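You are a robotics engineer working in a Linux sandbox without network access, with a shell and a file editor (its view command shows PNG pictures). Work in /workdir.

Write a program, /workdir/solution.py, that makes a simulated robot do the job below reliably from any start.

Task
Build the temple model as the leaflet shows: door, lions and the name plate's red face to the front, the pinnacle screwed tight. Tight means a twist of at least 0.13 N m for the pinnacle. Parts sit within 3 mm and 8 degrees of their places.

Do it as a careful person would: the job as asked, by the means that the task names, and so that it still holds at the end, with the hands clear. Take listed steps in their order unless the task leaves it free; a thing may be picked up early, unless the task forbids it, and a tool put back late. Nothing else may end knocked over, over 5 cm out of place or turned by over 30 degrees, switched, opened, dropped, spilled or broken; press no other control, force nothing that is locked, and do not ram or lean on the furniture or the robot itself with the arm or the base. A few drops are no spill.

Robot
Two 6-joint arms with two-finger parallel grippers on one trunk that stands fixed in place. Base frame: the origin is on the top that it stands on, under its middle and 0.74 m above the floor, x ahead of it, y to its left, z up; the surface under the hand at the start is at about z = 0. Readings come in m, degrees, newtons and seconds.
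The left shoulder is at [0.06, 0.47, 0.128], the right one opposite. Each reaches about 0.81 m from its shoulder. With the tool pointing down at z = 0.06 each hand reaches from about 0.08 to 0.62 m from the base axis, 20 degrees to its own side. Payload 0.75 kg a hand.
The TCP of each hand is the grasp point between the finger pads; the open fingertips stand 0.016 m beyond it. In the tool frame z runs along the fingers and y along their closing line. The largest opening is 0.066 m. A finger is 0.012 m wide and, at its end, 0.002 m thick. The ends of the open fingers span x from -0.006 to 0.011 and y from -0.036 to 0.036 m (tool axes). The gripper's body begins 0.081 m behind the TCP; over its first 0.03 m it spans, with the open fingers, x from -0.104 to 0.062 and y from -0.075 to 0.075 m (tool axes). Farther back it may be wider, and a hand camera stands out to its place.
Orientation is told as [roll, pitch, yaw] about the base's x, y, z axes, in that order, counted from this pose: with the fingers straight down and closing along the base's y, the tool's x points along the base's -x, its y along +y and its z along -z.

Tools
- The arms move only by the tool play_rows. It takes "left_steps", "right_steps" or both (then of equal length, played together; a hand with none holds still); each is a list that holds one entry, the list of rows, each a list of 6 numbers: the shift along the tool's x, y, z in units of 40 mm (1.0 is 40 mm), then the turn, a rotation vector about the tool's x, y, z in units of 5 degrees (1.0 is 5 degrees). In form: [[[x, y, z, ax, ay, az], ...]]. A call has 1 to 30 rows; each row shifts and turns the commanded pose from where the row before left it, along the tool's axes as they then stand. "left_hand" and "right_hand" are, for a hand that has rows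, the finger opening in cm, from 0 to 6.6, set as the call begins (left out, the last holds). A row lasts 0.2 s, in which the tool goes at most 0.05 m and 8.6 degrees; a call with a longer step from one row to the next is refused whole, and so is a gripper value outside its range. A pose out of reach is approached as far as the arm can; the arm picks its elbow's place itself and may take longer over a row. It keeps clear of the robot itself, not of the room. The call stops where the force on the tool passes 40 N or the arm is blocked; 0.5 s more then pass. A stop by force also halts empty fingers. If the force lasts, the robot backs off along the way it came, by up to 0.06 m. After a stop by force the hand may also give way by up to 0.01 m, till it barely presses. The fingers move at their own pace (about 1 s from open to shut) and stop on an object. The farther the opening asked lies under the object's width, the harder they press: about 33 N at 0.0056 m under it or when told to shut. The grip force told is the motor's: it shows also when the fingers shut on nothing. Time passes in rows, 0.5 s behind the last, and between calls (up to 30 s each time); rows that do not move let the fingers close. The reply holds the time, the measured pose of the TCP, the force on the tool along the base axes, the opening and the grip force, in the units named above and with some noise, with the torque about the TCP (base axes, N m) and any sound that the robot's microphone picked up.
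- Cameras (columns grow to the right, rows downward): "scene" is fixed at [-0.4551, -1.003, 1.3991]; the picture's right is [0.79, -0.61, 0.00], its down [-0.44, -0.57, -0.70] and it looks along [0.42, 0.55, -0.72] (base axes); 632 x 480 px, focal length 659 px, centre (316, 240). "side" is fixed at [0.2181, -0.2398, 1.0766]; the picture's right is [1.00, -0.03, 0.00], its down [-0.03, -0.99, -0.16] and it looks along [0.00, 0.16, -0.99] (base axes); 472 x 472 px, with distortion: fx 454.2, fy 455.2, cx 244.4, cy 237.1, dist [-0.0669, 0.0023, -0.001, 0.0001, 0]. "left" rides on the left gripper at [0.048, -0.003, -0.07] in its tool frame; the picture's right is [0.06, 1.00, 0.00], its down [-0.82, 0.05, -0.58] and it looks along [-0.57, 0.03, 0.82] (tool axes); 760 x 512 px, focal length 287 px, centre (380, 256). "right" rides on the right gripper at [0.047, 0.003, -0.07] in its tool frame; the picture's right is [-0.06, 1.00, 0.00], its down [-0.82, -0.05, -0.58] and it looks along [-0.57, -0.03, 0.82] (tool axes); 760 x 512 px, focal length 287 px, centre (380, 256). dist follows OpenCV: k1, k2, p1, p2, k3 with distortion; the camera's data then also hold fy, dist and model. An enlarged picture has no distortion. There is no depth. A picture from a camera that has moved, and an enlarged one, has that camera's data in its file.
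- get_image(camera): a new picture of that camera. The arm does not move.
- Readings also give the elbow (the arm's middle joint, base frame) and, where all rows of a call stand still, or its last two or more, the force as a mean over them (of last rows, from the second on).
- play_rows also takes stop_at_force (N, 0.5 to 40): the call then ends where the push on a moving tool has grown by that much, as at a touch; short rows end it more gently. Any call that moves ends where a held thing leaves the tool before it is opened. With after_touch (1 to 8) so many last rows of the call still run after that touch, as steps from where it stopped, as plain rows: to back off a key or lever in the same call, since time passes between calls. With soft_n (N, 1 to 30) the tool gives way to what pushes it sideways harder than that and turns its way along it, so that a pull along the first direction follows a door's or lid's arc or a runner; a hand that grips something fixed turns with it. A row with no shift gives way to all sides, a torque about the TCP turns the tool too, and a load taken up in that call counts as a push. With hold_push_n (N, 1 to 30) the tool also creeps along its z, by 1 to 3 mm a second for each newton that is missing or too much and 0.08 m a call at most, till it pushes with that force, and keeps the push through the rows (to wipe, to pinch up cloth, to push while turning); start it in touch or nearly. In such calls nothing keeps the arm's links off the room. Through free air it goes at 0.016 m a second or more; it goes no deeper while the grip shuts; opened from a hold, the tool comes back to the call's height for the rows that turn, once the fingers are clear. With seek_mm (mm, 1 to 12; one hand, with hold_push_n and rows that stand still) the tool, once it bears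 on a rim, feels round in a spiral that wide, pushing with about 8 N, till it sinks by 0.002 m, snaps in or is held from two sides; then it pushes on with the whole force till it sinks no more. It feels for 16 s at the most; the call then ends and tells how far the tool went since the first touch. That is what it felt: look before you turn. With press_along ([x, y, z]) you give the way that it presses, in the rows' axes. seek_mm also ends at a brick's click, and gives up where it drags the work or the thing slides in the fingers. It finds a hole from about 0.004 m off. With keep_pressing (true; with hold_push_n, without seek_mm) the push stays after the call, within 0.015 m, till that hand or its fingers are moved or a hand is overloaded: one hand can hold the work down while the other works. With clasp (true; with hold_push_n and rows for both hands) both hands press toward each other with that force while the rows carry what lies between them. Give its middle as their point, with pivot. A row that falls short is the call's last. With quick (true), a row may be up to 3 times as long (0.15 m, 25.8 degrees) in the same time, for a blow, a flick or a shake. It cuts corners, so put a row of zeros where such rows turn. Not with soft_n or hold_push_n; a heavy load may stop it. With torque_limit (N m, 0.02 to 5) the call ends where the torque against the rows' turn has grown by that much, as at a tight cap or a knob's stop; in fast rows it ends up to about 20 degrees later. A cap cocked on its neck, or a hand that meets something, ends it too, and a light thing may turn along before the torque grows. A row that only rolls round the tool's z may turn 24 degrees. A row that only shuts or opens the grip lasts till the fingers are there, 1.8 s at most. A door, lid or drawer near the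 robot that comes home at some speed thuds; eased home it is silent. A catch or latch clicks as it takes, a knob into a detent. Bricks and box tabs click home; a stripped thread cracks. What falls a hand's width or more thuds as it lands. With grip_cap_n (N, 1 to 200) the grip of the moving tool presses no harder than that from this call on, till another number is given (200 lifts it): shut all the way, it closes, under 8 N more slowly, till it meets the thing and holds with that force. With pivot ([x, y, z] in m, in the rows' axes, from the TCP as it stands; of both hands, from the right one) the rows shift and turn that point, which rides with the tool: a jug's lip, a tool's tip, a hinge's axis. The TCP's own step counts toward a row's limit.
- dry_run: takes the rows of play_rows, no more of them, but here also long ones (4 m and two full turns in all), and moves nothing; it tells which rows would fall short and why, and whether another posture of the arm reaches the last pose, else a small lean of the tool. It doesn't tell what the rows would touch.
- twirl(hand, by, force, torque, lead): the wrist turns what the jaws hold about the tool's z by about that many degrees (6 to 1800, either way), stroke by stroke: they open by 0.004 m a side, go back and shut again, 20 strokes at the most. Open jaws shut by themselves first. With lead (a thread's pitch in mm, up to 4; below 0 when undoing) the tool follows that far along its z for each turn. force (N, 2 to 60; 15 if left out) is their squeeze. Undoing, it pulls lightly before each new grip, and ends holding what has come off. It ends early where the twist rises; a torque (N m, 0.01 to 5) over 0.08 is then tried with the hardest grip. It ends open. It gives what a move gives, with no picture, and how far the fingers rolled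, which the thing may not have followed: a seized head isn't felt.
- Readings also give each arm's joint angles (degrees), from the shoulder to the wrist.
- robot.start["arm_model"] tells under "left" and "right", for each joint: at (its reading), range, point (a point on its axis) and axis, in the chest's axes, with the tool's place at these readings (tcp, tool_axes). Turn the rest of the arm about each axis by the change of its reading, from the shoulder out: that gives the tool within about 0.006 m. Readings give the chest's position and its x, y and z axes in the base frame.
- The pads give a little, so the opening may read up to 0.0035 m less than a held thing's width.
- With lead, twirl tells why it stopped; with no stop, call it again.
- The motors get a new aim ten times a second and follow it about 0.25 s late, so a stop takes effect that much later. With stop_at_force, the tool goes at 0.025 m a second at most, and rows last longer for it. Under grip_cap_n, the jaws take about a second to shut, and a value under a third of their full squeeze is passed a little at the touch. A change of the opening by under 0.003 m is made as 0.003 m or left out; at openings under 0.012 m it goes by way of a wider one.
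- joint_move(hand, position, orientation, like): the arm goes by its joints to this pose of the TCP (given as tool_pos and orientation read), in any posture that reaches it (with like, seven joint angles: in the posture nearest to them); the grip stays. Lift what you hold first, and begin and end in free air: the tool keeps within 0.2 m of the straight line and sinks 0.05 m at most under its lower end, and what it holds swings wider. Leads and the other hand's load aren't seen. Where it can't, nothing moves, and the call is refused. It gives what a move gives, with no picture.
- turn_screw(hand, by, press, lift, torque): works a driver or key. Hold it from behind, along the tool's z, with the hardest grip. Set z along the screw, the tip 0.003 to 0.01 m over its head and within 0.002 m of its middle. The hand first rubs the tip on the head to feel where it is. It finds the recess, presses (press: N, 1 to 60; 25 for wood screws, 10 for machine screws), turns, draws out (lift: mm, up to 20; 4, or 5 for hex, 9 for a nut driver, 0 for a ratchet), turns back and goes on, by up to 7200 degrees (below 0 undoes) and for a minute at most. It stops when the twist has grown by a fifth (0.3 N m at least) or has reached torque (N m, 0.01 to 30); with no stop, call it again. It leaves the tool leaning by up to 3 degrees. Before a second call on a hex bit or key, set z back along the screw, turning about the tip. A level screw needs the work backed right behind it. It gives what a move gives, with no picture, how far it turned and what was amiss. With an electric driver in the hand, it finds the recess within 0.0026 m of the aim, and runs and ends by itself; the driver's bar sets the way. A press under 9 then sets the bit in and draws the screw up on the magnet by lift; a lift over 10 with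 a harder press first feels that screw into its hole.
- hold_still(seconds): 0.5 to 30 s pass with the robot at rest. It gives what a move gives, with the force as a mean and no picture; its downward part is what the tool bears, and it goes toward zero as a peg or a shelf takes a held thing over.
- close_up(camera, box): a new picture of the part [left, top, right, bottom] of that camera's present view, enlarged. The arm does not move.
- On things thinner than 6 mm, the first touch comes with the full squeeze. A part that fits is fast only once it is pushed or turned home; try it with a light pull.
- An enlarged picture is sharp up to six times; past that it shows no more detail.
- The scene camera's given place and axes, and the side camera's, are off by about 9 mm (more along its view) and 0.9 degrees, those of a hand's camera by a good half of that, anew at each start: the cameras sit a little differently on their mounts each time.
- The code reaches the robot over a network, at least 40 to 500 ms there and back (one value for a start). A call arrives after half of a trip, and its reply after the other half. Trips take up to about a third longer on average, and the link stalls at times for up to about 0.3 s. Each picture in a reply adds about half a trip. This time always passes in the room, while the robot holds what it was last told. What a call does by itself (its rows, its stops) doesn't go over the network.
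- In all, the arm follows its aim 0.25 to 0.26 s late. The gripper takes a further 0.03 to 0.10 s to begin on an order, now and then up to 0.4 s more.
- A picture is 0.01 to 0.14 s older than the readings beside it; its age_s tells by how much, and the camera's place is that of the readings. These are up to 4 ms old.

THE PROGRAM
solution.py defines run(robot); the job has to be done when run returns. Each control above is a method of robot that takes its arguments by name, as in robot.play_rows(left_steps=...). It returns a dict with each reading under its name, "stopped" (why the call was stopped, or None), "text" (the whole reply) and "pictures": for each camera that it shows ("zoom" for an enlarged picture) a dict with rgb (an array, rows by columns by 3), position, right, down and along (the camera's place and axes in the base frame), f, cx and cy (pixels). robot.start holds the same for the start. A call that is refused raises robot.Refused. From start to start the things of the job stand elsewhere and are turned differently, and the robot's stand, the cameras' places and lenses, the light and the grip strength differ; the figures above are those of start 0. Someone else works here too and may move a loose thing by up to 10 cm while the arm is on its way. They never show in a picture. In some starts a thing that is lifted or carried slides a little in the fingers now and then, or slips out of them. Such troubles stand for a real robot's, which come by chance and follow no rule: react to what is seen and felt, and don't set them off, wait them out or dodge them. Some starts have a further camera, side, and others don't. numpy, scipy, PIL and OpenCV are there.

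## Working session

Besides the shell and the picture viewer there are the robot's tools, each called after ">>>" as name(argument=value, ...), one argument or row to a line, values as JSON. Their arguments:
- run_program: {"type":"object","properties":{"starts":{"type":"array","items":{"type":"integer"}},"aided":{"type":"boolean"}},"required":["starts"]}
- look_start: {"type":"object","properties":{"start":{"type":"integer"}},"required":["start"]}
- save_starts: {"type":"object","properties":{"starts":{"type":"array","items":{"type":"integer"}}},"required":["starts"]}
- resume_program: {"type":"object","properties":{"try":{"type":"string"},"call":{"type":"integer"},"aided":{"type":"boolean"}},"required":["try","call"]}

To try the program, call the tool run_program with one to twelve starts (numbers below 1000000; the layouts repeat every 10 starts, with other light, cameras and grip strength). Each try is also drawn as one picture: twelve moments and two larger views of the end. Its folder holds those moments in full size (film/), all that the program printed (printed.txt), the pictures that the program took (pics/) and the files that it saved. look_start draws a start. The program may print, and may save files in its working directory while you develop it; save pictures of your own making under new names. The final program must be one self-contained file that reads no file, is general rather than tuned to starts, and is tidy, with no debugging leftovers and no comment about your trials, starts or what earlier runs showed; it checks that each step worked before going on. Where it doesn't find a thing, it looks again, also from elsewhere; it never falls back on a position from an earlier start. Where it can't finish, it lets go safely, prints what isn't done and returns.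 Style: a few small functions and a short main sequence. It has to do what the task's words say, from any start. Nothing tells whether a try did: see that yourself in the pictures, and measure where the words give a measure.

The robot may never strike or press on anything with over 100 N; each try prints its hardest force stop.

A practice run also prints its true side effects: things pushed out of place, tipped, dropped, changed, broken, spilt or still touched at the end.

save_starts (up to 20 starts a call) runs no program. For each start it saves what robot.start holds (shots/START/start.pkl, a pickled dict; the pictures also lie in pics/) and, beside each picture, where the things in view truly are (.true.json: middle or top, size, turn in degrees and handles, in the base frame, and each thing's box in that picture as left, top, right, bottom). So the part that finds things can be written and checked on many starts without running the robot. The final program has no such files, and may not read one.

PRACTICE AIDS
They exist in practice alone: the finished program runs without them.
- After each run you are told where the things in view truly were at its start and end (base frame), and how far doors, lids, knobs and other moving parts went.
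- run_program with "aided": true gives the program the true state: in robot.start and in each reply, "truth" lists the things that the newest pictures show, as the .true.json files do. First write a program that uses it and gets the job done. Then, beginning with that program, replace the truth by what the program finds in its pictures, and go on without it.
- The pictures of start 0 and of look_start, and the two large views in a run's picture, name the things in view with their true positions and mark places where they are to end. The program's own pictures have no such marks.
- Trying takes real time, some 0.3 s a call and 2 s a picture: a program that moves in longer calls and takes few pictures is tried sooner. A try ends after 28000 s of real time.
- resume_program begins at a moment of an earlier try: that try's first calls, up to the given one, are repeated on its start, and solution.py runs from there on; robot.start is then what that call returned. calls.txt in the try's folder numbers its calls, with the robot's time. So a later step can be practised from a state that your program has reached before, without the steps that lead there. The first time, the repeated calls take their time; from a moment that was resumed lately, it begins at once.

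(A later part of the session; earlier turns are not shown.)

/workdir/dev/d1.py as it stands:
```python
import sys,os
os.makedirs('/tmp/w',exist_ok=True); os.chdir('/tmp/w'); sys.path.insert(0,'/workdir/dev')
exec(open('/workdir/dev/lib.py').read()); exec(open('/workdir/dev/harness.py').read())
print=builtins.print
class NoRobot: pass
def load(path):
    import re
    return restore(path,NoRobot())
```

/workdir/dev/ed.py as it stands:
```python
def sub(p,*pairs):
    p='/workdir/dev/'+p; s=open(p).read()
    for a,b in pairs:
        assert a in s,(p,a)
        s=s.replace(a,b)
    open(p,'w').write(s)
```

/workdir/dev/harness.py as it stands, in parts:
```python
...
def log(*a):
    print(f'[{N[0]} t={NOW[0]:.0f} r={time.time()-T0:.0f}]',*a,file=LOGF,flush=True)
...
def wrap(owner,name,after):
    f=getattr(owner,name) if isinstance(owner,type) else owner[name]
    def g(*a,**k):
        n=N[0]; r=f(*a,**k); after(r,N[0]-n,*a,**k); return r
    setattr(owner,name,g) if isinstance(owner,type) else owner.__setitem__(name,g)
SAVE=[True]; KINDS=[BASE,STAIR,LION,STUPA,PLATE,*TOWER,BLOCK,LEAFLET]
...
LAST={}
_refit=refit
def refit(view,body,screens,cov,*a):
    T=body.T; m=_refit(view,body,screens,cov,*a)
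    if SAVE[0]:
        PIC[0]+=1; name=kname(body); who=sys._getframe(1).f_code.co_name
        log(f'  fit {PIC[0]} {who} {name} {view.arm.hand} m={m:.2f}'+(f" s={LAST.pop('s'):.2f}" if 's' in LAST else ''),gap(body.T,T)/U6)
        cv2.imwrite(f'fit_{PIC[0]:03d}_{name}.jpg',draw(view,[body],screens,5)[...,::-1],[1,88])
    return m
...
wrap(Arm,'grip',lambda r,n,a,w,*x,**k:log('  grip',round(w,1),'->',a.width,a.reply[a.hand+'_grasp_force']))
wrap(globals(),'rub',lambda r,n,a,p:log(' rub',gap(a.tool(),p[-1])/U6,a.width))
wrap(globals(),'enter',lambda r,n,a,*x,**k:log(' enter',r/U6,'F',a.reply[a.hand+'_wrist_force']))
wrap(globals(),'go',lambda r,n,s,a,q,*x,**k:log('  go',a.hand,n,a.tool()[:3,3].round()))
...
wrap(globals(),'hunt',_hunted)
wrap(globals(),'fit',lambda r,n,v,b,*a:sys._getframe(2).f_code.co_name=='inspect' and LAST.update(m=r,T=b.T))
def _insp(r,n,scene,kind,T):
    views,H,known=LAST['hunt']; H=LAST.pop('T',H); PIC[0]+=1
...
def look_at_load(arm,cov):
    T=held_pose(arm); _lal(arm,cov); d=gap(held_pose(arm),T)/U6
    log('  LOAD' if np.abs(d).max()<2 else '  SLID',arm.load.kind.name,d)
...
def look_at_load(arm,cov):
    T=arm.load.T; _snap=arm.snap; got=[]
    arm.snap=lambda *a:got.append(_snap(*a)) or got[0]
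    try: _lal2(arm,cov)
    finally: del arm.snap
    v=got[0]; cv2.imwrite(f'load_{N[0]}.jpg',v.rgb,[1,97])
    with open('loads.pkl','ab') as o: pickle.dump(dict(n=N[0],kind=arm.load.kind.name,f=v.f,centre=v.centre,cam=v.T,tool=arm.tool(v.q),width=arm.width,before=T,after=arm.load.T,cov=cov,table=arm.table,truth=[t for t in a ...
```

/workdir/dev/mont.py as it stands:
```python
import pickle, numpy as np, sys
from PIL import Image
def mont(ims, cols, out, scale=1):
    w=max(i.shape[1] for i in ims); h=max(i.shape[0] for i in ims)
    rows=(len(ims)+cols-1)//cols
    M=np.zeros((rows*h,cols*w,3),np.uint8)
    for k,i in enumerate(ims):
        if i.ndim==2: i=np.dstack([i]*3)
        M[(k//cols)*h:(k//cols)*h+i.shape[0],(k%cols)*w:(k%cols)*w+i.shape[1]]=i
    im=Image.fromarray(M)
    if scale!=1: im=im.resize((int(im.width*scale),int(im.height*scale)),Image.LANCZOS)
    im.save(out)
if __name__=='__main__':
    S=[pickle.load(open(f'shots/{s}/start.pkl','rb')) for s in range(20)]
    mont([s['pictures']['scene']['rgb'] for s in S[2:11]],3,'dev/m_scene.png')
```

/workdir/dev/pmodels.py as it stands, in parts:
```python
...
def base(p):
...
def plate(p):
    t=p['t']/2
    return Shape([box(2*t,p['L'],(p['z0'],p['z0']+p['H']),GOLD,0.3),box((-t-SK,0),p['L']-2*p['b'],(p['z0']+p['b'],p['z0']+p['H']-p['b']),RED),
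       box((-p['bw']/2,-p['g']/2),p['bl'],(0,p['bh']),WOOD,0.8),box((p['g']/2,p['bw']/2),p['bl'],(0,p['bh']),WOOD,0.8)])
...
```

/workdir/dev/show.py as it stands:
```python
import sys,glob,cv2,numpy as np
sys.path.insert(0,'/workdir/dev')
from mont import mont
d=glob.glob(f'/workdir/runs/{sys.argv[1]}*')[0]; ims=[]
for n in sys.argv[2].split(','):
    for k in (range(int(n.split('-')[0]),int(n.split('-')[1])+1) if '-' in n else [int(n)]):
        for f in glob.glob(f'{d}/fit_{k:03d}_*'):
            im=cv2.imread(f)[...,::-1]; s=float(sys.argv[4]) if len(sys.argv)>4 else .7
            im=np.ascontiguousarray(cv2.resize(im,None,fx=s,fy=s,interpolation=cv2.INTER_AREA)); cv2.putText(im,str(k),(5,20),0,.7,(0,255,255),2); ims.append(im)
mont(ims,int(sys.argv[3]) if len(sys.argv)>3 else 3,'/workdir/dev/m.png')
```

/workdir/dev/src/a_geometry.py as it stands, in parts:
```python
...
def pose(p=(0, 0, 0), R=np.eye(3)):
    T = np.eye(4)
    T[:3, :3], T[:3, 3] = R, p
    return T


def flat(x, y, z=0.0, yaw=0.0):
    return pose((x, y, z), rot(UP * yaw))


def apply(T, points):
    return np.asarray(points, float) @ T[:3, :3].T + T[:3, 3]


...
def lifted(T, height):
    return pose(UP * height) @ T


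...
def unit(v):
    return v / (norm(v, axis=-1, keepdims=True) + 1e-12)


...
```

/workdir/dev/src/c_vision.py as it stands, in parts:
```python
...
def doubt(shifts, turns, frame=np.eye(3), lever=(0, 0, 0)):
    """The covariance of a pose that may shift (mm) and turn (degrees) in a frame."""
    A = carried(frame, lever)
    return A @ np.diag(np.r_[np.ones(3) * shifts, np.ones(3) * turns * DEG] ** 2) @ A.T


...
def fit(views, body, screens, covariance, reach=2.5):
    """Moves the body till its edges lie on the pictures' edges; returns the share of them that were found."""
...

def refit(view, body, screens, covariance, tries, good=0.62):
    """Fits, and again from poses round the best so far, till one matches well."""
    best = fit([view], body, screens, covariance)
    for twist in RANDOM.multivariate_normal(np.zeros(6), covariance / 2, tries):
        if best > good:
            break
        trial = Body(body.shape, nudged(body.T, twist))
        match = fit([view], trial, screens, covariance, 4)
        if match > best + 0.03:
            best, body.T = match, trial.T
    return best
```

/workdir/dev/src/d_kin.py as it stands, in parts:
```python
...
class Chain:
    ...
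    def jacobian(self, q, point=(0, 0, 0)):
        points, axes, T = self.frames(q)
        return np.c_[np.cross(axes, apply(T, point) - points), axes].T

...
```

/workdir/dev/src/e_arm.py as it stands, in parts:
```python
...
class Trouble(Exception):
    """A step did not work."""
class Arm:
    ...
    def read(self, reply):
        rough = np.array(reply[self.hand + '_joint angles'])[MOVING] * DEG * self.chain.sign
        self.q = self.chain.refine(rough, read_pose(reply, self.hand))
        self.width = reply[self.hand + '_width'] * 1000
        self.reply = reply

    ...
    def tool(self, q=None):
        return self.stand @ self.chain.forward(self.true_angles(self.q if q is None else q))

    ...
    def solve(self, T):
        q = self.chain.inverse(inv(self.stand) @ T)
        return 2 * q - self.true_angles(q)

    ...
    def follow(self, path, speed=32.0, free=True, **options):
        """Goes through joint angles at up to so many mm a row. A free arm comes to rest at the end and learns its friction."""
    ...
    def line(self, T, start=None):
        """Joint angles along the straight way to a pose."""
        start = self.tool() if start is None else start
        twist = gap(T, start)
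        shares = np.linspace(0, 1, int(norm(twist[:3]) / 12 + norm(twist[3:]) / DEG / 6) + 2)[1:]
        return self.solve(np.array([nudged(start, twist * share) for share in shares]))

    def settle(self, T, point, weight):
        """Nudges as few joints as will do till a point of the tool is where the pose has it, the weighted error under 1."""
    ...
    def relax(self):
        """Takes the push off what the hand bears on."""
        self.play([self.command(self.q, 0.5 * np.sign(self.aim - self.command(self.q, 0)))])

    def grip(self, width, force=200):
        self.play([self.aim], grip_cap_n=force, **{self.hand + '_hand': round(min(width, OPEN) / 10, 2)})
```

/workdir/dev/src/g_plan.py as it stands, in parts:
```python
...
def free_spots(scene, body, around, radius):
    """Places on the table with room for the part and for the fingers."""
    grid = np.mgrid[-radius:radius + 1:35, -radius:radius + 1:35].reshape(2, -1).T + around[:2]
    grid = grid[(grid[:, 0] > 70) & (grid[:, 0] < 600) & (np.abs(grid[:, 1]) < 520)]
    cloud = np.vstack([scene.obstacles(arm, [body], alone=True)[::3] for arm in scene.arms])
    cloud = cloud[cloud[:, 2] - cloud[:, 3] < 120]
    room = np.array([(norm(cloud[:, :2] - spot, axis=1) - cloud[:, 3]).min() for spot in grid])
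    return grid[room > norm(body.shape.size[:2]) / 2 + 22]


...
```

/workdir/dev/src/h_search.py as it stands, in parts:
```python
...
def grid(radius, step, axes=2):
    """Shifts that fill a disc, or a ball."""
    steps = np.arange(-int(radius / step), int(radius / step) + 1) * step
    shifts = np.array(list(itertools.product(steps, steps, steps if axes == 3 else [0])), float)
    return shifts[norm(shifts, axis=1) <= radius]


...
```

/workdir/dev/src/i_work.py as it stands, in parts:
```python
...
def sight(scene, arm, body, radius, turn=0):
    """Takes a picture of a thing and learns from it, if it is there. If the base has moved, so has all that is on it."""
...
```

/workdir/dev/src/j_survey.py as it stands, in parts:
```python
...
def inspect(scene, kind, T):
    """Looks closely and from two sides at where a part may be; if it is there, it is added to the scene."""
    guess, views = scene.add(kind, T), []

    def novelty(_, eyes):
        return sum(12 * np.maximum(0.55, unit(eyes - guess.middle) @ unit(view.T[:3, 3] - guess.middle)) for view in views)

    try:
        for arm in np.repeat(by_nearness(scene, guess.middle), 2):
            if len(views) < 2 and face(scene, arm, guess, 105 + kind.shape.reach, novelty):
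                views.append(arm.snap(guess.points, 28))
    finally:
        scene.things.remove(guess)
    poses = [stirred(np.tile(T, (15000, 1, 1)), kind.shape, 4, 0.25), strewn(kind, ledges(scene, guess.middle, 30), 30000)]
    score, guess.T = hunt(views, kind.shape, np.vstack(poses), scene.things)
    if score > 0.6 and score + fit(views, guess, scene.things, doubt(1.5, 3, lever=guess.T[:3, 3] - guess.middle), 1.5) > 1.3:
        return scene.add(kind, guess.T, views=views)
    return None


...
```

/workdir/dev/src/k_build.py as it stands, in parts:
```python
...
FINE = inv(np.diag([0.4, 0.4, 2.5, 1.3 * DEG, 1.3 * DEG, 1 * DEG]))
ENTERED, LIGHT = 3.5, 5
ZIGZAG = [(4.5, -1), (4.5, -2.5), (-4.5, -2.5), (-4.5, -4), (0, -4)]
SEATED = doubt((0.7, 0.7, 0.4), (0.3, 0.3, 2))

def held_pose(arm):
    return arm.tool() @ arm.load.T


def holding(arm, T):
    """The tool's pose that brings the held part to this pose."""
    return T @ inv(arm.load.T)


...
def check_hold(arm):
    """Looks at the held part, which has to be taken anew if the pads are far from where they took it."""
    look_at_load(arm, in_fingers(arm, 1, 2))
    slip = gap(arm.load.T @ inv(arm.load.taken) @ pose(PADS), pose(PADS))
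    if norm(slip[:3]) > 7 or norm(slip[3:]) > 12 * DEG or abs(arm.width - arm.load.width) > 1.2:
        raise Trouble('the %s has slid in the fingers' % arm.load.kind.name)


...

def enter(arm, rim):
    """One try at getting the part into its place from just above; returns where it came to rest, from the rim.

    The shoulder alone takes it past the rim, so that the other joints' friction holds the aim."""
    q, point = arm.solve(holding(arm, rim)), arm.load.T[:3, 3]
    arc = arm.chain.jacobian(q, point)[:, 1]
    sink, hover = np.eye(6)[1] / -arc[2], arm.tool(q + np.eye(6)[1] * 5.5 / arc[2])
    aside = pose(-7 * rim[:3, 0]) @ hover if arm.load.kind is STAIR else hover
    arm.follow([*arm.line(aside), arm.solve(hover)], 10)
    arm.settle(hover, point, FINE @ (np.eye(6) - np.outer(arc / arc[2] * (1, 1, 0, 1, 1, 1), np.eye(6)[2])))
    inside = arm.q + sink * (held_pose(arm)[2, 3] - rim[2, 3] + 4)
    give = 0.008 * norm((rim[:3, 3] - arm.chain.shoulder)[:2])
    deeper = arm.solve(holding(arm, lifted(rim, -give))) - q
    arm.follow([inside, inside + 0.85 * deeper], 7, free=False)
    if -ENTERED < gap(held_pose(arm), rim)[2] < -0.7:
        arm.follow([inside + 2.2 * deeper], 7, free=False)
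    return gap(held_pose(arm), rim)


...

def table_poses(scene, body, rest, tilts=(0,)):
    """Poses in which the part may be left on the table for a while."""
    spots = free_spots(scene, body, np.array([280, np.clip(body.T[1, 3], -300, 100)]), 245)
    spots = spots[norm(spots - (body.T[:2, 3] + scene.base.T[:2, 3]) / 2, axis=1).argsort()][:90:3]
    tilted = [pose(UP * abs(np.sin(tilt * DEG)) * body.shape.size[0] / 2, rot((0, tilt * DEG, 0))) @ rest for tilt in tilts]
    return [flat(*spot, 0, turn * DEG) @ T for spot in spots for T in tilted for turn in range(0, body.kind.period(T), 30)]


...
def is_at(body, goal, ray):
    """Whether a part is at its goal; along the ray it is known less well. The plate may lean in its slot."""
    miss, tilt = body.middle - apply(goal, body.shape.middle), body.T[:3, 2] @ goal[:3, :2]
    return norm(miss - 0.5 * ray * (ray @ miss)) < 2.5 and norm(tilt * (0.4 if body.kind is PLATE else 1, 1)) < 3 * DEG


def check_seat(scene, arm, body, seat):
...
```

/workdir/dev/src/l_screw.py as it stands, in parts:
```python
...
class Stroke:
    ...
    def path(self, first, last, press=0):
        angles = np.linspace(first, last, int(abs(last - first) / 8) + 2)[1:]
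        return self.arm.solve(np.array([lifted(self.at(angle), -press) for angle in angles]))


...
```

>>> run_program(
  starts=[40,44],
  aided=true,
)

```text
start 40: the program crashed; ended at 990 s after 679 calls; force stops 0; side effects: tm plate is still touched; picture: runs/024_start40/film.png
truly, at the start (base frame, m): stair middle [0.176, 0.106, 0.025], turned -74.0 degrees; guardian lion middle [0.292, 0.137, 0.025], turned -24.0 degrees; guardian lion middle [0.174, 0.184, 0.025], turned -53.0 degrees; little stupa middle [0.524, 0.204, 0.025], turned -70.0 degrees; little stupa middle [0.075, 0.014, 0.025], turned 23.0 degrees; name plate middle [0.468, 0.092, 0.02], turned -97.0 degrees; ground storey middle [0.381, 0.11, 0.041], turned -17.0 degrees; large roof middle [0.182, -0.268, 0.015], turned -105.0 degrees; middle storey middle [0.304, 0.198, 0.03], turned -52.0 degrees; middle roof middle [0.403, -0.248, 0.013], turned -85.0 degrees; top storey middle [0.109, -0.064, 0.032], turned 96.0 degrees; small roof middle [0.365, -0.427, 0.013], turned 147.0 degrees; lotus ring middle [0.442, -0.16, 0.004], turned 136.0 degrees; pinnacle middle [0.264, -0.385, 0.02], turned -120.0 degrees; temple base middle [0.278, -0.05, 0.033], turned -90.0 degrees; slotted block middle [0.468, 0.092, 0.007], turned -97.0 degrees
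truly, at the end (base frame, m): stair middle [0.176, 0.106, 0.025], turned -74.0 degrees; guardian lion middle [0.292, 0.137, 0.025], turned -24.0 degrees; guardian lion middle [0.174, 0.184, 0.025], turned -53.0 degrees; little stupa middle [0.524, 0.204, 0.025], turned -70.0 degrees; little stupa middle [0.075, 0.014, 0.025], turned 23.0 degrees; name plate middle [0.175, -0.052, 0.056], turned -89.0 degrees; ground storey middle [0.381, 0.11, 0.041], turned -17.0 degrees; large roof middle [0.182, -0.268, 0.015], turned -105.0 degrees; middle storey middle [0.304, 0.198, 0.03], turned -52.0 degrees; middle roof middle [0.403, -0.248, 0.013], turned -85.0 degrees; top storey middle [0.109, -0.064, 0.032], turned 96.0 degrees; small roof middle [0.365, -0.427, 0.013], turned 147.0 degrees; lotus ring middle [0.442, -0.16, 0.004], turned 136.0 degrees; pinnacle middle [0.264, -0.385, 0.02], turned -120.0 degrees; temple base middle [0.28, -0.052, 0.033], turned -89.0 degrees; slotted block middle [0.468, 0.092, 0.007], turned -97.0 degrees
the name plate won't go into its place
Traceback (most recent call last):
  File "solution.py", line 21, in run
    clear_hands(scene)
    ~~~~~~~~~~~^^^^^^^
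  File "/workdir/dev/src/m_main.py", line 9, in clear_hands
    empty_hand(scene, arm)
    ~~~~~~~~~~^^^^^^^^^^^^
  File "/workdir/dev/src/k_build.py", line 257, in empty_hand
    stand_down(scene, arm)
    ~~~~~~~~~~^^^^^^^^^^^^
  File "/workdir/dev/src/k_build.py", line 244, in stand_down
    moves = Moves(scene, body, table_poses(scene, body, np.eye(4)), 25)
  File "/workdir/dev/src/g_plan.py", line 41, in __init__
    tools = self.poses[:, None] @ self.grasps
            ~~~~~~~~~~~~~~~~~~~~^~~~~~~~~~~~~
ValueError: matmul: Input operand 1 has a mismatch in its core dimension 0, with gufunc signature (n?,k),(k,m?)->(n?,m?) (size 4 is different from 1)

start 44: the program ran to its end; ended at 639 s after 384 calls; force stops 0; side effects: none; picture: runs/024_start44/film.png
truly, at the start (base frame, m): stair middle [0.148, -0.046, 0.025], turned -118.0 degrees; guardian lion middle [0.353, 0.061, 0.025], turned -36.0 degrees; guardian lion middle [0.28, 0.138, 0.025], turned -110.0 degrees; little stupa middle [0.138, -0.169, 0.025], turned -134.0 degrees; little stupa middle [0.328, 0.177, 0.025], turned -75.0 degrees; name plate middle [0.524, 0.032, 0.02], turned -119.0 degrees; ground storey middle [0.407, 0.217, 0.041], turned -39.0 degrees; large roof middle [0.234, -0.364, 0.015], turned -96.0 degrees; middle storey middle [0.519, 0.141, 0.03], turned 123.0 degrees; middle roof middle [0.351, -0.599, 0.013], turned -96.0 degrees; top storey middle [0.232, 0.076, 0.032], turned -94.0 degrees; small roof middle [0.389, -0.358, 0.013], turned -15.0 degrees; lotus ring middle [0.465, -0.509, 0.004], turned -70.0 degrees; pinnacle middle [0.188, -0.509, 0.02], turned -123.0 degrees; temple base middle [0.328, -0.15, 0.033], turned -90.0 degrees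; timber offcut middle [0.66, 0.43, 0.018], turned -55.0 degrees
truly, at the end (base frame, m): stair middle [0.148, -0.046, 0.025], turned -118.0 degrees; guardian lion middle [0.353, 0.061, 0.025], turned -36.0 degrees; guardian lion middle [0.28, 0.138, 0.025], turned -110.0 degrees; little stupa middle [0.138, -0.169, 0.025], turned -134.0 degrees; little stupa middle [0.328, 0.177, 0.025], turned -75.0 degrees; name plate middle [0.228, -0.15, 0.024], turned -90.0 degrees; ground storey middle [0.407, 0.217, 0.041], turned -39.0 degrees; large roof middle [0.234, -0.364, 0.015], turned -96.0 degrees; middle storey middle [0.519, 0.141, 0.03], turned 123.0 degrees; middle roof middle [0.351, -0.599, 0.013], turned -96.0 degrees; top storey middle [0.232, 0.076, 0.032], turned -94.0 degrees; small roof middle [0.389, -0.358, 0.013], turned -15.0 degrees; lotus ring middle [0.465, -0.509, 0.004], turned -70.0 degrees; pinnacle middle [0.188, -0.509, 0.02], turned -123.0 degrees; timber offcut middle [0.66, 0.43, 0.018], turned -55.0 degrees
the front of the name plate can't be made out
the front of the name plate can't be made out
the front of the name plate can't be made out
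```

```bash
cd /workdir/runs && sed -n '/CHECKPOINT.*survey/,$p' 024_start40/log.txt | grep -v "  fit\|  grip\|  go\|measure\|LOAD" | sed 's/ t=[0-9]* r=[0-9]*//; s/array//g; s/  */ /g' | cut -c1-170 | head -110
```

```text
[129] CHECKPOINT 129 survey
[129] ERR 0
[129] front name plate [0. 0.]
[131] front name plate [0. 0.46]
[131] PLAN name plate [470. 93. 5.] ('left', 'lean', 0, 0, 'rock', 0, ([-0., -3., 32.]), ([178., -49., 9.]), True)
[135] settle True 1 [ 0.62 0.12 1.93 -0.12 -0.17 -0.02]
[138] SLID name plate [ 0.78 -0.1 0. -0.34 -2.57 0.18]
[148] rub [ 1.79 -0.62 3.05 -0.1 -0.06 0.12] 2.1
[153] settle True 2 [ 0.08 0.11 -0.03 0.03 -0.26 0.06]
[154] enter [-0.07 -0.92 0.65 -0.2 0.19 -0.06] F [0.0, 2.2, 11.3]
[163] rub [ 1.05 -1.06 2.04 -0.06 -0.25 0.25] 2.1
[176] settle False 10 [ 0.07 -0.37 -0.59 0.02 0.05 0.04]
[177] enter [ 0.15 0.33 0.73 -0.09 -0.12 -0.05] F [-1.9, 6.9, 9.5]
[186] rub [-1.07 -0.22 2.17 -0.01 0.04 0.04] 2.1
[197] settle True 8 [-0.06 0.2 -1.09 0.64 0.56 0.07]
[198] enter [ 0.1 -0.49 0.73 -0.61 -0.64 -0.08] F [1.5, -2.4, 9.3]
[207] rub [ 0.39 -1.02 2.22 0.1 -0.03 0.06] 2.1
[214] settle True 4 [ 0.24 -0.17 -0.15 -0.18 0.36 0.12]
[215] enter [-0.23 -0.03 0.48 0.01 -0.42 -0.13] F [-4.9, 16.3, 7.6]
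[224] rub [-0.81 -0.38 3.14 0.12 0.1 0.08] 2.1
[228] settle True 1 [-0.03 -0.38 1.58 -0.37 0.4 -0.27]
[229] enter [-0.31 -0.51 0.35 0.09 -0.57 0.26] F [3.4, -9.9, 15.0]
[238] rub [-1.13 -0.43 1.67 -0.59 -0.16 0.13] 2.1
[251] settle False 10 [-0.16 0.06 -0.79 0.4 0.43 0.17]
[252] enter [ 0.98 -0.63 -5.26 -0.47 -0.5 -0.11] F [0.4, -2.3, 4.2]
[257] rub [ 0.57 -1.79 1.61 -0.31 -0.18 -0.02] 2.1
[257] down [ 2.54 -1.82 0.53 -0.78 -0.68 -0.13] [4.6, -14.7, -1.6]
[265] hunt inspect name plate 2 1.31 [178.2 -50.3 21.5] 0 7
[265] INSPECT 91 name plate True m=0.61 [178.4 -50.7 20.9] 0 6 truth [('name ', [0.178, -0.052, 0.024], -90.0, 0)]
[265] is_at False [ 0.54 -2.02 -3.05] [-5.8 -0.47]
[265] SEAT name plate False [('name ', [0.178, -0.052, 0.024], -90.0, 0)]
[265] front name plate [ 0. -0.29]
[265] PLAN name plate [180. -51. 6.] ('right', 'lean', 6, 0, 'rock', 0, ([ 0., 3., 32.]), ([178., -49., 9.]), True)
[271] settle True 1 [ 1.03 -0.16 0.61 -0.13 0.41 -0.21]
[273] settle True 1 [ 0.17 0.48 -0.63 0.17 0.45 -0.18]
[279] MOVED base [279.27 -50.56 0.01] 0.4277756909449502
[285] rub [-0.77 -0.13 -0.82 -0.01 -0.09 -0.17] 2.1
[298] settle False 10 [ 0.41 -0.73 0.82 0.23 0.49 0.12]
[299] enter [-0.08 0.33 -6.38 -0.26 -0.55 -0.24] F [1.9, 2.3, 4.7]
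[304] rub [-0.06 -0.3 -0.1 -0. -0.01 0.08] 2.1
[304] down [-0.13 0.03 -2.29 -0.26 -0.56 -0.17] [-1.1, -7.1, -1.2]
[312] hunt inspect name plate 2 1.12 [176.1 -51.4 21.9] 1 2
[312] INSPECT 98 name plate True m=0.62 [177.3 -51.5 22.5] 0 2 truth [('name ', [0.178, -0.053, 0.024], -89.0, 0)]
[312] is_at True [-1.11 -0.17 -1.5 ] [ 1.72 -1.52]
[312] SEAT name plate True [('name ', [0.178, -0.053, 0.024], -89.0, 0)]
[312] CHECKPOINT 312 step 5 name plate
[312] TRUTH [('name ', [0.178, -0.053, 0.024], -89.0, 0), ('templ', [0.278, -0.052, 0.033], -89.0, 0)]
[312] ERR 2
[312] PLAN name plate [178. -51. 9.] ('right', 'lean', 0, 0, 'rock', 0, ([ 0., 3., 32.]), ([178., -51., 9.]), True)
[317] settle True 1 [-0.15 -0.26 -0.49 -0.45 0.3 -0.17]
[329] rub [ 0.3 -0.33 2.19 -0.02 -0.14 0.04] 2.1
[335] settle True 3 [ 0. 0.37 -0.05 0.29 0.15 -0.01]
[337] enter [ 0.01 1.65 -4.15 0.1 -0.29 0.07] F [1.4, 4.8, 16.3]
[342] rub [ 0.37 0.09 0.88 0.32 -0.19 0.16] 2.1
[342] down [ 0.49 1.92 0.93 0.41 -0.49 0.24] [-1.5, -6.2, -1.7]
[350] hunt inspect name plate 2 1.26 [178.8 -50.7 23.6] 0 3
[350] INSPECT 105 name plate True m=0.58 [178.5 -51.8 23. ] 0 2 truth [('name ', [0.178, -0.053, 0.024], -89.0, 0)]
[350] is_at True [ 0.05 -0.33 -0.94] [1.27 1.17]
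[350] SEAT name plate True [('name ', [0.178, -0.053, 0.024], -89.0, 0)]
[350] CHECKPOINT 350 step 5 name plate
[350] TRUTH [('name ', [0.178, -0.053, 0.024], -89.0, 0), ('templ', [0.278, -0.052, 0.033], -89.0, 0)]
[350] ERR -2
[350] PLAN name plate [179. -51. 9.] ('right', 'lean', 0, 0, 'rock', 0, ([ 0., 3., 32.]), ([179., -51., 9.]), True)
[366] rub [-0.35 -1.8 2.03 -0.13 0. -0.01] 2.1
[372] settle True 3 [-0.01 -0.31 0.05 -0.3 -0.15 -0.03]
[374] enter [ 0.63 0.18 -4.4 0.39 0.1 0.09] F [-0.9, 0.6, 19.4]
[379] rub [ 0.12 -0.89 3.41 0.2 0.01 0.08] 2.1
[379] down [ 0.76 -0.59 3.19 0.59 0.1 0.18] [-2.1, -4.9, -1.0]
[387] hunt inspect name plate 2 1.20 [178.3 -50.8 28.5] 0 9
[387] INSPECT 112 name plate True m=0.77 [178.3 -50.5 27.9] 0 8 truth [('name ', [0.178, -0.051, 0.029], -89.0, 7)]
[387] is_at False [-0.25 1.08 3.96] [ 3.02 -7.27]
[387] SEAT name plate False [('name ', [0.178, -0.051, 0.029], -89.0, 7)]
[387] front name plate [ 0. -0.28]
[387] PLAN name plate [178. -49. 13.] ('right', 'lean', 8, 0, 'rock', 0, ([ 0., 3., 32.]), ([179., -52., 9.]), True)
[393] SLID name plate [-0.04 -0. 0. -0.01 2.01 0.49]
[403] rub [ 0.08 -0.27 0.15 0.44 -0.03 0.01] 2.1
[411] settle True 5 [0.19 0.16 0.42 0.49 0.2 0.15]
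[413] enter [ 0.26 -0.24 -6.04 -0.52 -0.16 -0.28] F [-1.4, 1.1, 14.4]
[418] rub [ 0.21 -1.09 3.5 0.1 0. -0.01] 2.1
[418] down [ 0.47 -1.28 1.65 -0.42 -0.16 -0.29] [-1.8, -2.6, -1.2]
[426] hunt inspect name plate 2 1.05 [182. -51.7 28.8] 0 11
[426] INSPECT 119 name plate True m=0.63 [180.9 -50.9 28. ] 0 10 truth [('name ', [0.178, -0.053, 0.028], -89.0, 7)]
[426] is_at False [2.27 0.77 3.97] [-7.53 -6.62]
[426] SEAT name plate False [('name ', [0.178, -0.053, 0.028], -89.0, 7)]
[426] front name plate [ 0. -0.29]
[426] PLAN name plate [183. -49. 13.] ('right', 'lean', 10, 0, 'rock', 0, ([ 0., 3., 32.]), ([179., -52., 9.]), True)
[430] settle True 1 [ 0.36 -0.48 1.22 -0.31 0.16 -0.26]
[432] settle True 1 [ 0.91 -0.38 -0.71 -0.18 -0.32 -0.19]
[444] rub [-0.09 0.03 1.35 0.28 -0.06 -0.13] 2.1
[449] enter [ 0.8 0.18 -5.19 0.03 -0.01 0.09] F [0.8, 0.8, 17.4]
[454] rub [-0.06 -1.22 2.68 0.3 -0.29 -0.23] 2.1
[454] down [ 0.88 -0.87 1.66 0.33 -0.3 -0.15] [1.0, 3.0, 2.2]
[462] hunt inspect name plate 2 1.23 [181. -50.3 28.1] 0 7
[462] INSPECT 126 name plate True m=0.48 [180.4 -50.5 27.1] -1 7 truth [('name ', [0.178, -0.052, 0.029], -89.0, 7)]
[462] is_at False [1.54 1.17 3.09] [-2.14 -7.01]
[462] SEAT name plate False [('name ', [0.178, -0.052, 0.029], -89.0, 7)]
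[462] front name plate [ 0. -0.29]
[462] PLAN name plate [181. -49. 12.] ('right', 'lean', 7, 0, 'rock', 0, ([ 0., 3., 32.]), ([179., -52., 9.]), True)
[478] rub [0.22 0. 0.81 0.17 0.04 0.19] 2.1
[483] enter [ 0.66 0.73 -5.67 0.08 -0.35 0.05] F [-1.0, -1.1, 14.7]
[488] rub [ 0.41 -0.01 3.39 0.01 -0.1 -0. ] 2.1
[488] down [ 1.13 0.72 1.92 0.08 -0.45 0.05] [-1.7, -5.5, -2.8]
[496] hunt inspect name plate 2 1.15 [181. -48.7 27.4] 1 12
[496] INSPECT 133 name plate True m=0.67 [181.2 -49.1 27.7] 1 11 truth [('name ', [0.179, -0.051, 0.029], -89.0, 7)]
[496] is_at False [2.14 2.65 3.71] [-8.33 -6.9 ]
[496] SEAT name plate False [('name ', [0.179, -0.051, 0.029], -89.0, 7)]
[496] front name plate [ 0. -0.3]
[496] PLAN name plate [183. -47. 13.] ('right', 'lean', 11, 0, 'rock', 0, ([ 0., 3., 32.]), ([179., -52., 9.]), True)
[500] settle True 1 [-0. -0.12 -0.07 -0. -0.3 0.27]
[502] settle True 1 [ 0.36 -0.52 0.14 -0.01 -0.17 0.02]
```

```bash
cd /workdir/runs && sed -n '/CHECKPOINT.*survey/,$p' 024_start44/log.txt | grep -v "  fit\|  grip\|  go\|measure\|LOAD" | sed 's/ t=[0-9]* r=[0-9]*//; s/array//g; s/  */ /g' | cut -c1-190 | head -70
```

```text
[127] CHECKPOINT 127 survey
[127] ERR 0
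[127] front name plate [0.33 0. ]
[127] PLAN name plate [524. 36. 5.] ('left', 'lean', 25, 25, 'rock', -14, ([ 0., 7., 32.]), ([ 230., -150., 9.]), True)
[143] rub [-1.41 0.92 1.47 -0.24 0.28 -0.13] 2.2
[156] settle False 10 [0.41 0.51 0.14 0.7 0.03 0.01]
[157] enter [-1.27 1.01 -8.63 -0.36 0.08 -0.01] F [1.6, -1.5, 3.3]
[162] rub [-0.13 0.1 2.98 -0.5 -0.18 0.02] 2.2
[162] down [-1.3 0.83 -1.39 -0.86 -0.1 0.02] [5.4, -17.1, -2.8]
[170] hunt inspect name plate 2 1.12 [ 229.2 -147.2 22.6] 0 4
[170] INSPECT 66 name plate True m=0.82 [ 229.1 -148. 22. ] 0 1 truth [('name ', [0.227, -0.148, 0.024], -90.0, 0)]
[170] is_at False [-0.66 1.56 -2. ] [-1.18 -0.15]
[170] SEAT name plate False [('name ', [0.227, -0.148, 0.024], -90.0, 0)]
[170] front name plate [-0.02 0. ]
[172] front name plate [0.03 0. ]
[174] front name plate [0.07 0. ]
[177] front name plate [ 0.07 -0.26]
[177] PLAN name plate [ 229. -148. 7.] ('right', 'lean', 1, 0, 'rock', 0, ([-0., -3., 32.]), ([ 230., -150., 9.]), True)
[183] settle True 1 [-0.47 -0.08 -0.49 -0.18 0.01 -0.16]
[195] rub [-1.68 -0.81 0.55 0.1 0.22 -0.3 ] 2.2
[200] settle True 2 [ 0.21 0.19 0.23 -0.13 -0.42 0.01]
[201] enter [-0.31 -0.68 -7.02 -0.41 0.67 0.07] F [0.7, 1.9, 3.7]
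[206] rub [ 0.4 -0.2 1.28 -0.2 -0.1 -0.4 ] 2.2
[206] down [ 0.16 -0.99 -1.55 -0.61 0.58 -0.33] [-2.7, -7.0, -0.4]
[214] hunt inspect name plate 2 1.24 [ 231.2 -148.7 23.6] 1 7
[214] INSPECT 73 name plate True m=0.53 [ 230.5 -148.6 23.6] 1 3 truth [('name ', [0.228, -0.148, 0.024], -90.0, 0)]
[214] is_at True [ 0.82 0.85 -0.43] [-3.28 0.79]
[214] SEAT name plate True [('name ', [0.228, -0.148, 0.024], -90.0, 0)]
[214] CHECKPOINT 214 step 5 name plate
[214] TRUTH [('name ', [0.228, -0.148, 0.024], -90.0, 0), ('templ', [0.328, -0.15, 0.033], -90.0, 0)]
[214] ERR 2
[214] PLAN name plate [ 230. -150. 9.] ('right', 'lean', 0, 0, 'rock', 0, ([-0., -3., 32.]), ([ 230., -150., 9.]), True)
[230] rub [-0.38 1.5 1.93 0.2 0.07 -0.14] 2.2
[238] settle True 5 [-0.35 0.08 -0.12 0.25 0.2 0.1 ]
[239] enter [-0.05 0.76 -4.56 -0.39 -0.14 0.09] F [-0.9, -0.4, 9.5]
[244] rub [-0.6 0.79 -0. -0. 0. -0.11] 2.2
[244] down [-0.64 1.55 -0.36 -0.39 -0.14 -0.02] [-0.2, -2.9, 0.4]
[252] hunt inspect name plate 2 1.20 [ 231.1 -149.8 22.3] 1 10
[252] INSPECT 80 name plate True m=0.54 [ 231. -149.8 22.1] 1 9 truth [('name ', [0.227, -0.149, 0.024], -90.0, 0)]
[252] is_at False [ 1.81 0.1 -1.94] [-9.13 -0.57]
[252] SEAT name plate False [('name ', [0.227, -0.149, 0.024], -90.0, 0)]
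[252] front name plate [ 0. -0.25]
[252] PLAN name plate [ 233. -150. 7.] ('right', 'lean', 9, 0, 'rock', 0, ([ 0., 3., 32.]), ([ 229., -150., 9.]), True)
[260] settle True 3 [ 0.64 -0.44 -0.1 0.01 0.25 -0.17]
[272] rub [ 0.46 0.78 -0.34 0.25 -0.18 -0.13] 2.2
[279] settle True 4 [ 0.16 -0.06 0.29 -0.57 -0.31 0. ]
[281] enter [ 0.81 1.42 -2.75 0.85 0.1 -0.12] F [0.1, -0.2, 21.5]
[290] rub [-1.59 0.42 0.02 -0.06 0.17 -0.21] 2.2
[302] settle True 9 [-0.21 -0.07 -0.51 0.72 0.89 -0.06]
[304] enter [ 0.23 -0.43 -2.95 -0.55 -1.01 0.06] F [0.0, -2.5, 21.0]
[313] rub [ 0.53 -0.83 0.01 -0.07 -0.17 0.04] 2.2
[319] settle True 3 [-0.03 -0.36 -0.2 -0.07 0.2 -0.23]
[321] enter [ 1.13 1.33 -3.57 0.35 -0.3 0.22] F [-1.1, -1.0, 21.9]
[326] rub [-0.01 2. 4.52 0.3 -0.19 -0. ] 2.2
[326] down [ 0.8 3.8 5.15 0.65 -0.5 0.22] [-2.0, -5.4, -0.4]
[334] hunt inspect name plate 2 1.23 [ 229.8 -149.3 21.8] 178 175
[334] INSPECT 95 name plate True m=0.60 [ 229.4 -150.1 21.5] -169 177 truth [('name ', [0.228, -0.15, 0.024], -90.0, 0)]
[334] is_at False [ 0.19 -0.17 -2.52] [2.73 0.21]
[334] SEAT name plate False [('name ', [0.228, -0.15, 0.024], -90.0, 0)]
[334] front name plate [0. 0.]
[336] front name plate [0. 0.]
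[338] front name plate [0. 0.]
[342] front name plate [0. 0.]
[344] front name plate [0. 0.]
[346] front name plate [0. 0.]
[349] PRINT the front of the name plate can't be made out
[351] front name plate [0. 0.]
[353] front name plate [0. 0.]
[355] front name plate [0. 0.]
[359] front name plate [0. 0.]
```

```bash
cd /workdir/dev && python show.py 024_start40 91,112,119 2 1
```

```text
(no output)
```

View /workdir/dev/m.png

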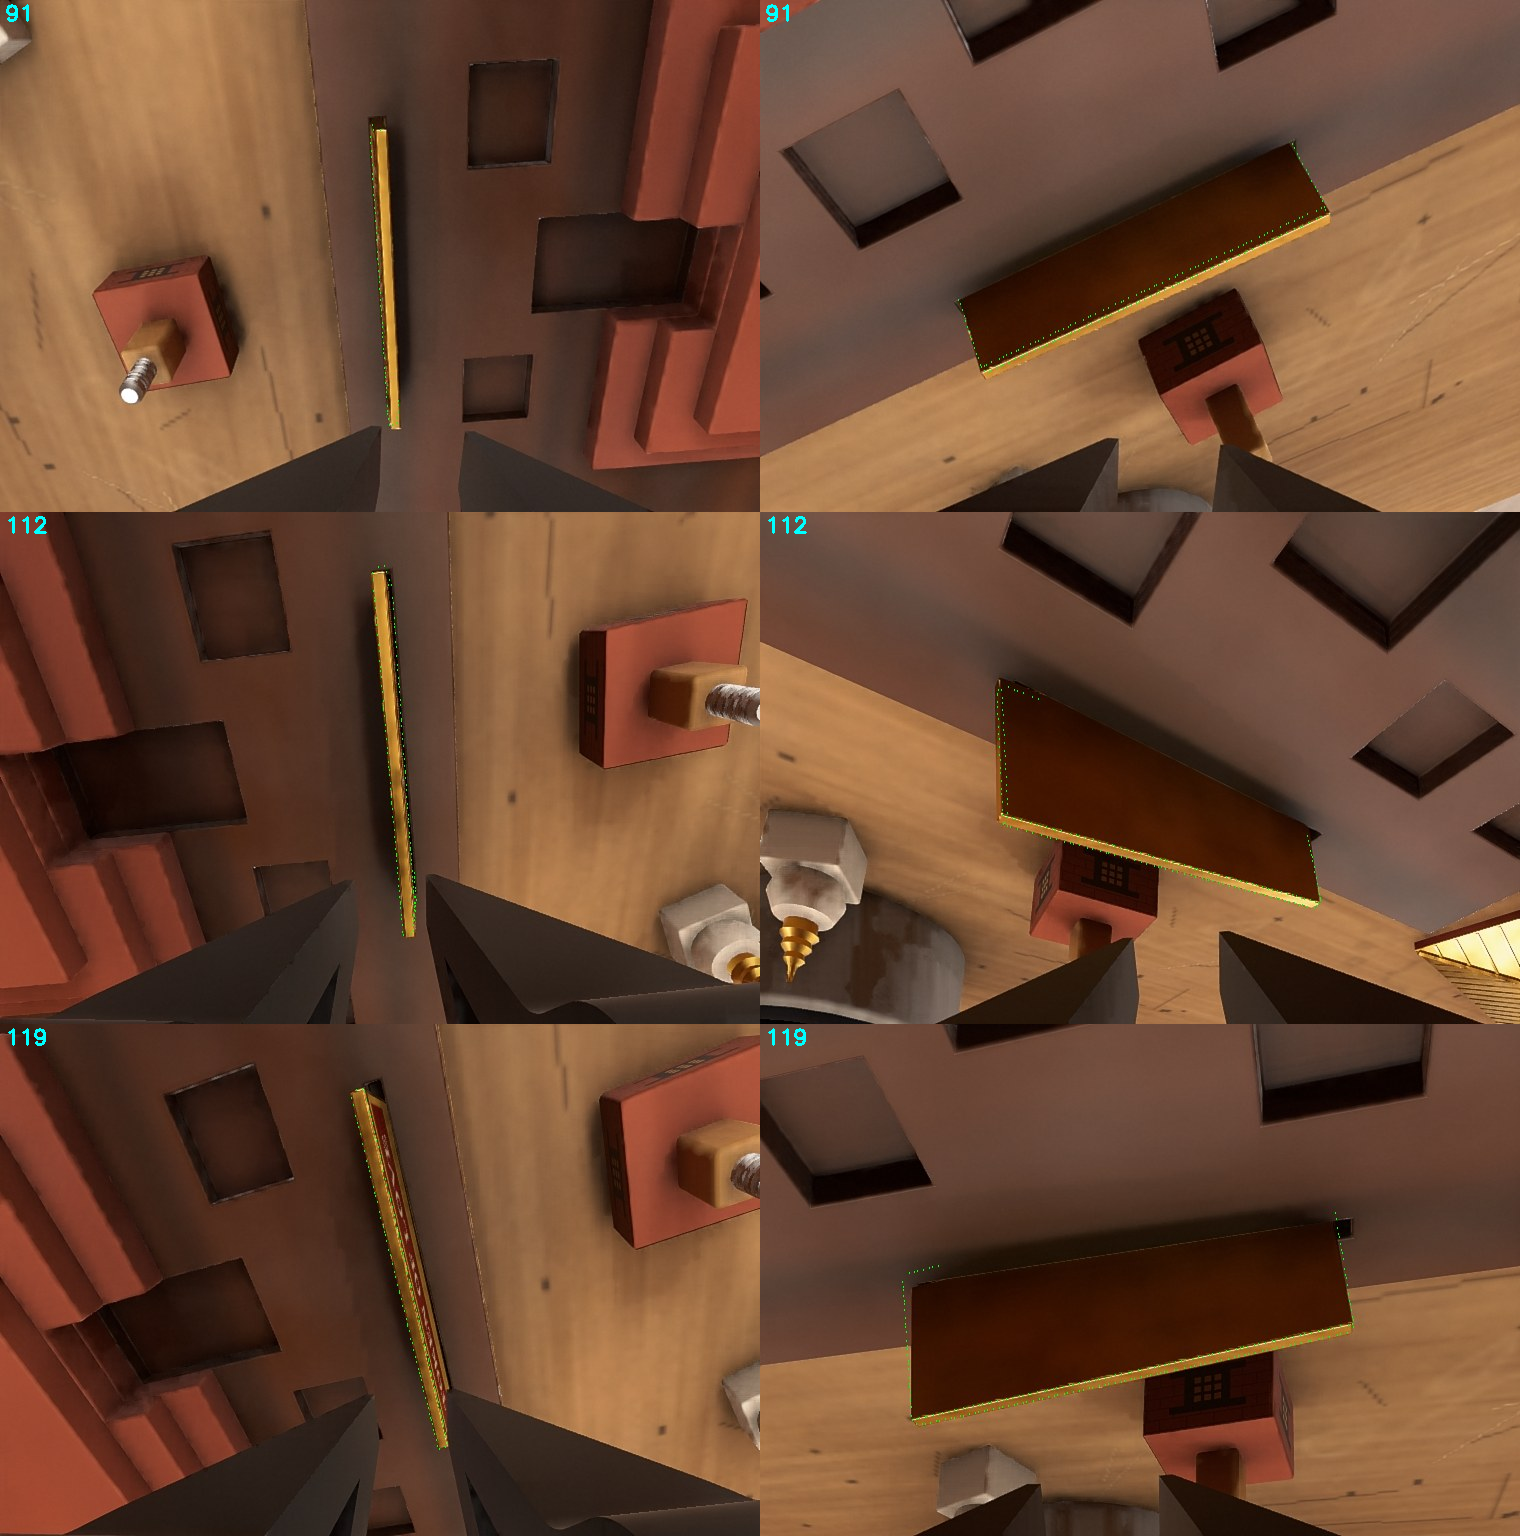

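```bash
cd /workdir/dev && grep -h "grip 0" ../runs/024_start40/log.txt | head -4 && cat > /tmp/p3.py <<'E'
import sys,re; sys.path.insert(0,'/workdir/dev')
from ed import sub
sub('src/c_vision.py',("def refit(view, body,","def refit(views, body,"),("best = fit([view], body,","best = fit(views, body,"),("match = fit([view], trial,","match = fit(views, trial,"))
for f in ('i_work','j_survey','k_build'):
    sub(f'src/{f}.py',("refit(view,","refit([view],"))
sub('harness.py',("def refit(view,body,screens,cov,*a):\n    T=body.T; m=_refit(view,body,screens,cov,*a)\n    if SAVE[0]:","def refit(views,body,screens,cov,*a):\n    T=body.T; m=_refit(views,body,screens,cov,*a); view=views[0]\n    if sys._getframe(1).f_code.co_name=='inspect': LAST.update(m=m,T=body.T)\n    elif SAVE[0]:"),
("wrap(globals(),'fit',lambda r,n,v,b,*a:sys._getframe(2).f_code.co_name=='inspect' and LAST.update(m=r,T=b.T))\n",""))
sub('src/j_survey.py',
('''    def novelty(_, eyes):
        return sum(12 * np.maximum(0.55, unit(eyes - guess.middle) @ unit(view.T[:3, 3] - guess.middle)) for view in views)
''','''    def liking(_, eyes):
        ways = unit(eyes - guess.middle)
        breadth = np.abs(ways @ T[:3, :3]) @ (kind.shape.size.min() / kind.shape.size)
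        return sum(12 * np.maximum(0.5, ways @ unit(view.T[:3, 3] - guess.middle)) for view in views) - 15 * np.minimum(breadth, 0.7)
'''),
("kind.shape.reach, novelty)","kind.shape.reach, liking)"),
("""    if score > 0.6 and score + fit(views, guess, scene.things, doubt(1.5, 3, lever=guess.T[:3, 3] - guess.middle), 1.5) > 1.3:
        return""","""    if kind is PLATE and guess.T[2, 2] < -0.5:
        guess.T = guess.T @ pose(30 * UP, np.diag([1, -1, -1]))
    covariance = doubt(2, 3, lever=guess.T[:3, 3] - guess.middle)
    if score > 0.6 and score + refit(views, guess, scene.things, covariance, 10, 0.8) > 1.3:
        return"""))
sub('src/g_plan.py',("radius + 1:35, -radius:radius + 1:35]","radius + 1:30, -radius:radius + 1:30]"),
("return grid[room > norm(body.shape.size[:2]) / 2 + 22]","return grid[room > min(norm(body.shape.size[:2]) / 2 + 22, room.max() - 10)]"))
s=open('/workdir/dev/src/k_build.py').read()
a=s.index('def enter('); b=s.index('def table_poses(')
s=s[:a]+'''def enter(arm, rim, lead=(0, 0, 0)):
    """One try at getting the part's leading point into its place from just above; returns where it came to rest, from the rim.

    The shoulder alone takes it past the rim, so that the other joints' friction holds the aim."""
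    q, point = arm.solve(holding(arm, rim)), apply(arm.load.T, lead)
    arc = arm.chain.jacobian(q, point)[:, 1]
    sink, hover = np.eye(6)[1] / -arc[2], arm.tool(q + np.eye(6)[1] * 5.5 / arc[2])
    aside = pose(-7 * rim[:3, 0]) @ hover if arm.load.kind is STAIR else hover
    arm.follow([*arm.line(aside), arm.solve(hover)], 10)
    arm.settle(hover, point, FINE @ (np.eye(6) - np.outer(arc / arc[2] * (1, 1, 0, 1, 1, 1), np.eye(6)[2])))

    def rest():
        return apply(held_pose(arm), lead) - apply(rim, lead)

    inside = arm.q + sink * (rest()[2] + 4)
    give = 0.008 * norm((rim[:3, 3] - arm.chain.shoulder)[:2])
    deeper = arm.solve(holding(arm, lifted(rim, -give))) - q
    arm.follow([inside, inside + 0.85 * deeper], 7, free=False)
    if -ENTERED < rest()[2] < -0.7 and arm.load.kind is not PLATE:
        arm.follow([inside + 2.2 * deeper], 7, free=False)
    return rest()


def push_in(arm, goal):
    """Enters the part and pushes it home, stirring it if it catches; returns where it entered and whether it got there."""
    rest = enter(arm, lifted(goal, arm.load.kind.goes_in))
    if rest[2] < -ENTERED:
        for x, y in [(1.2 * (arm.load.kind is STAIR), 0), (0, 2), (0, -2), (2, 0), (-2, 0)]:
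            arm.follow(arm.line(holding(arm, goal @ flat(x, y, -5))), 5, free=False)
            if gap(held_pose(arm), goal)[2] < 2.4:
                return rest, True
    return rest, False


def rub(arm, *poses):
    """Takes the part toward these poses with so light a grip that it slides in the fingers wherever it bears on something."""
    arm.relax()
    arm.grip(0, LIGHT)
    arm.follow(arm.solve(holding(arm, np.array(poses))), 4, free=False)
    arm.relax()
    arm.grip(0)


def slot_in(arm, goal):
    """Squares the plate on the base, dips one corner into the slot, draws that to the slot's end and levels the plate."""
    stand = goal @ flat(-7, 0, SLOT_DEPTH)
    arm.follow(arm.line(holding(arm, lifted(stand, 12))), 10)
    rub(arm, lifted(stand, -1.5))
    arm.follow(arm.line(holding(arm, lifted(stand, 9))), 7)
    look_at_load(arm, None)
    side = np.copysign(1, inv(arm.load.T)[1, 3])

    def dipped(beyond, height):
        return goal @ pose((0, side * (40 + beyond), height), rot((-side * 6 * DEG, 0, 0))) @ flat(0, -40 * side)

    rest = enter(arm, dipped(-5, SLOT_DEPTH), (0, 40 * side, 0))
    if rest[2] < -4.2:
        arm.follow(arm.line(holding(arm, dipped(0.5, 1.5))), 3, free=False)
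        rub(arm, dipped(4, 1.5), goal @ flat(0, 4 * side, -2.5))
    return rest, rest[2] < -4.2


def insert(scene, arm, anchor, offset):
    """Feels for the part's place, each time where it is likeliest."""
    kind = arm.load.kind
    guesses = RANDOM.normal(size=(500, 3)) * RANDOM.choice((0.6, 1.4), (500, 1))
    axes = scene.base.T[:3, :1] if kind is PLATE else np.eye(3)[:, :2]
    guesses, odds, aim = guesses @ axes @ axes.T, np.ones(500), np.zeros(3)
    near = norm(guesses[:, None] - guesses, axis=2) < 0.7
    for _ in range(10):
        check_hold(arm)
        if kind.shape.size[0] < 60:
            sight(scene, arm, anchor, 10 if anchor is scene.base else 3)
        rest, home = (slot_in if kind is PLATE else push_in)(arm, pose(aim) @ anchor.T @ offset)
        if home:
            return
        odds *= 1 - 0.85 * (norm((guesses - aim - rest) @ axes, axis=1) < 0.7)
        aim = guesses[(near @ odds).argmax()]
        arm.follow(arm.line(holding(arm, lifted(anchor.T @ offset, kind.goes_in + 22))), 10)
    raise Trouble("the %s won't go into its place" % kind.name)


'''+s[b:]
open('/workdir/dev/src/k_build.py','w').write(s)
sub('src/k_build.py',("ZIGZAG = [(4.5, -1), (4.5, -2.5), (-4.5, -2.5), (-4.5, -4), (0, -4)]\n",""),
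(".argsort()][:90:3]",".argsort()][:120:min(4, len(spots) // 30 + 1)]"),
("""    miss, tilt = body.middle - apply(goal, body.shape.middle), body.T[:3, 2] @ goal[:3, :2]
    return norm(miss - 0.5 * ray * (ray @ miss)) < 2.5 and norm(tilt * (0.4 if body.kind is PLATE else 1, 1)) < 3 * DEG
""","""    miss, tilt = body.middle - apply(goal, body.shape.middle), body.T[:3, 2] @ goal[:3, :2]
    miss = (miss - 0.5 * ray * (ray @ miss)) * (0.7, 0.7, 1 if miss[2] > 0 else 0.5)
    return norm(miss) < 2.4 and norm(tilt * (0.2 if body.kind is PLATE else 1, 1)) < 3 * DEG
"""))
sub('harness.py',("lambda r,n,a,p:log(' rub',gap(a.tool(),p[-1])/U6,a.width)","lambda r,n,a,*p:log(' rub',gap(held_pose(a),p[-1])/U6,a.width)"),("log(' enter',r/U6,","log(' enter',r,"))
E
python /tmp/p3.py; python -c "exec(open('d1.py').read())"; cat > lg.sh <<'E'
#!/bin/bash
# lg.sh RUN [pattern] : short log after the survey
for d in /workdir/runs/$1*; do echo "== $d"; (grep -q 'CHECKPOINT.*survey' $d/log.txt && sed -n '/CHECKPOINT.*survey/,$p' $d/log.txt || cat $d/log.txt) | grep -E "${2:-.}" | sed 's/ t=[0-9]* r=[0-9]*//; s/array//g; s/np.float64//g; s/  */ /g; s/name plate/plate/' | cut -c1-${3:-170}; done
E
chmod +x lg.sh
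```

```text
[137 t=261 r=242]   grip 0 -> 2.1 32.5
[145 t=273 r=258]   grip 0 -> 2.5 6.9
[148 t=277 r=263]   grip 0 -> 2.1 33.3
[160 t=291 r=280]   grip 0 -> 2.5 7.0
```

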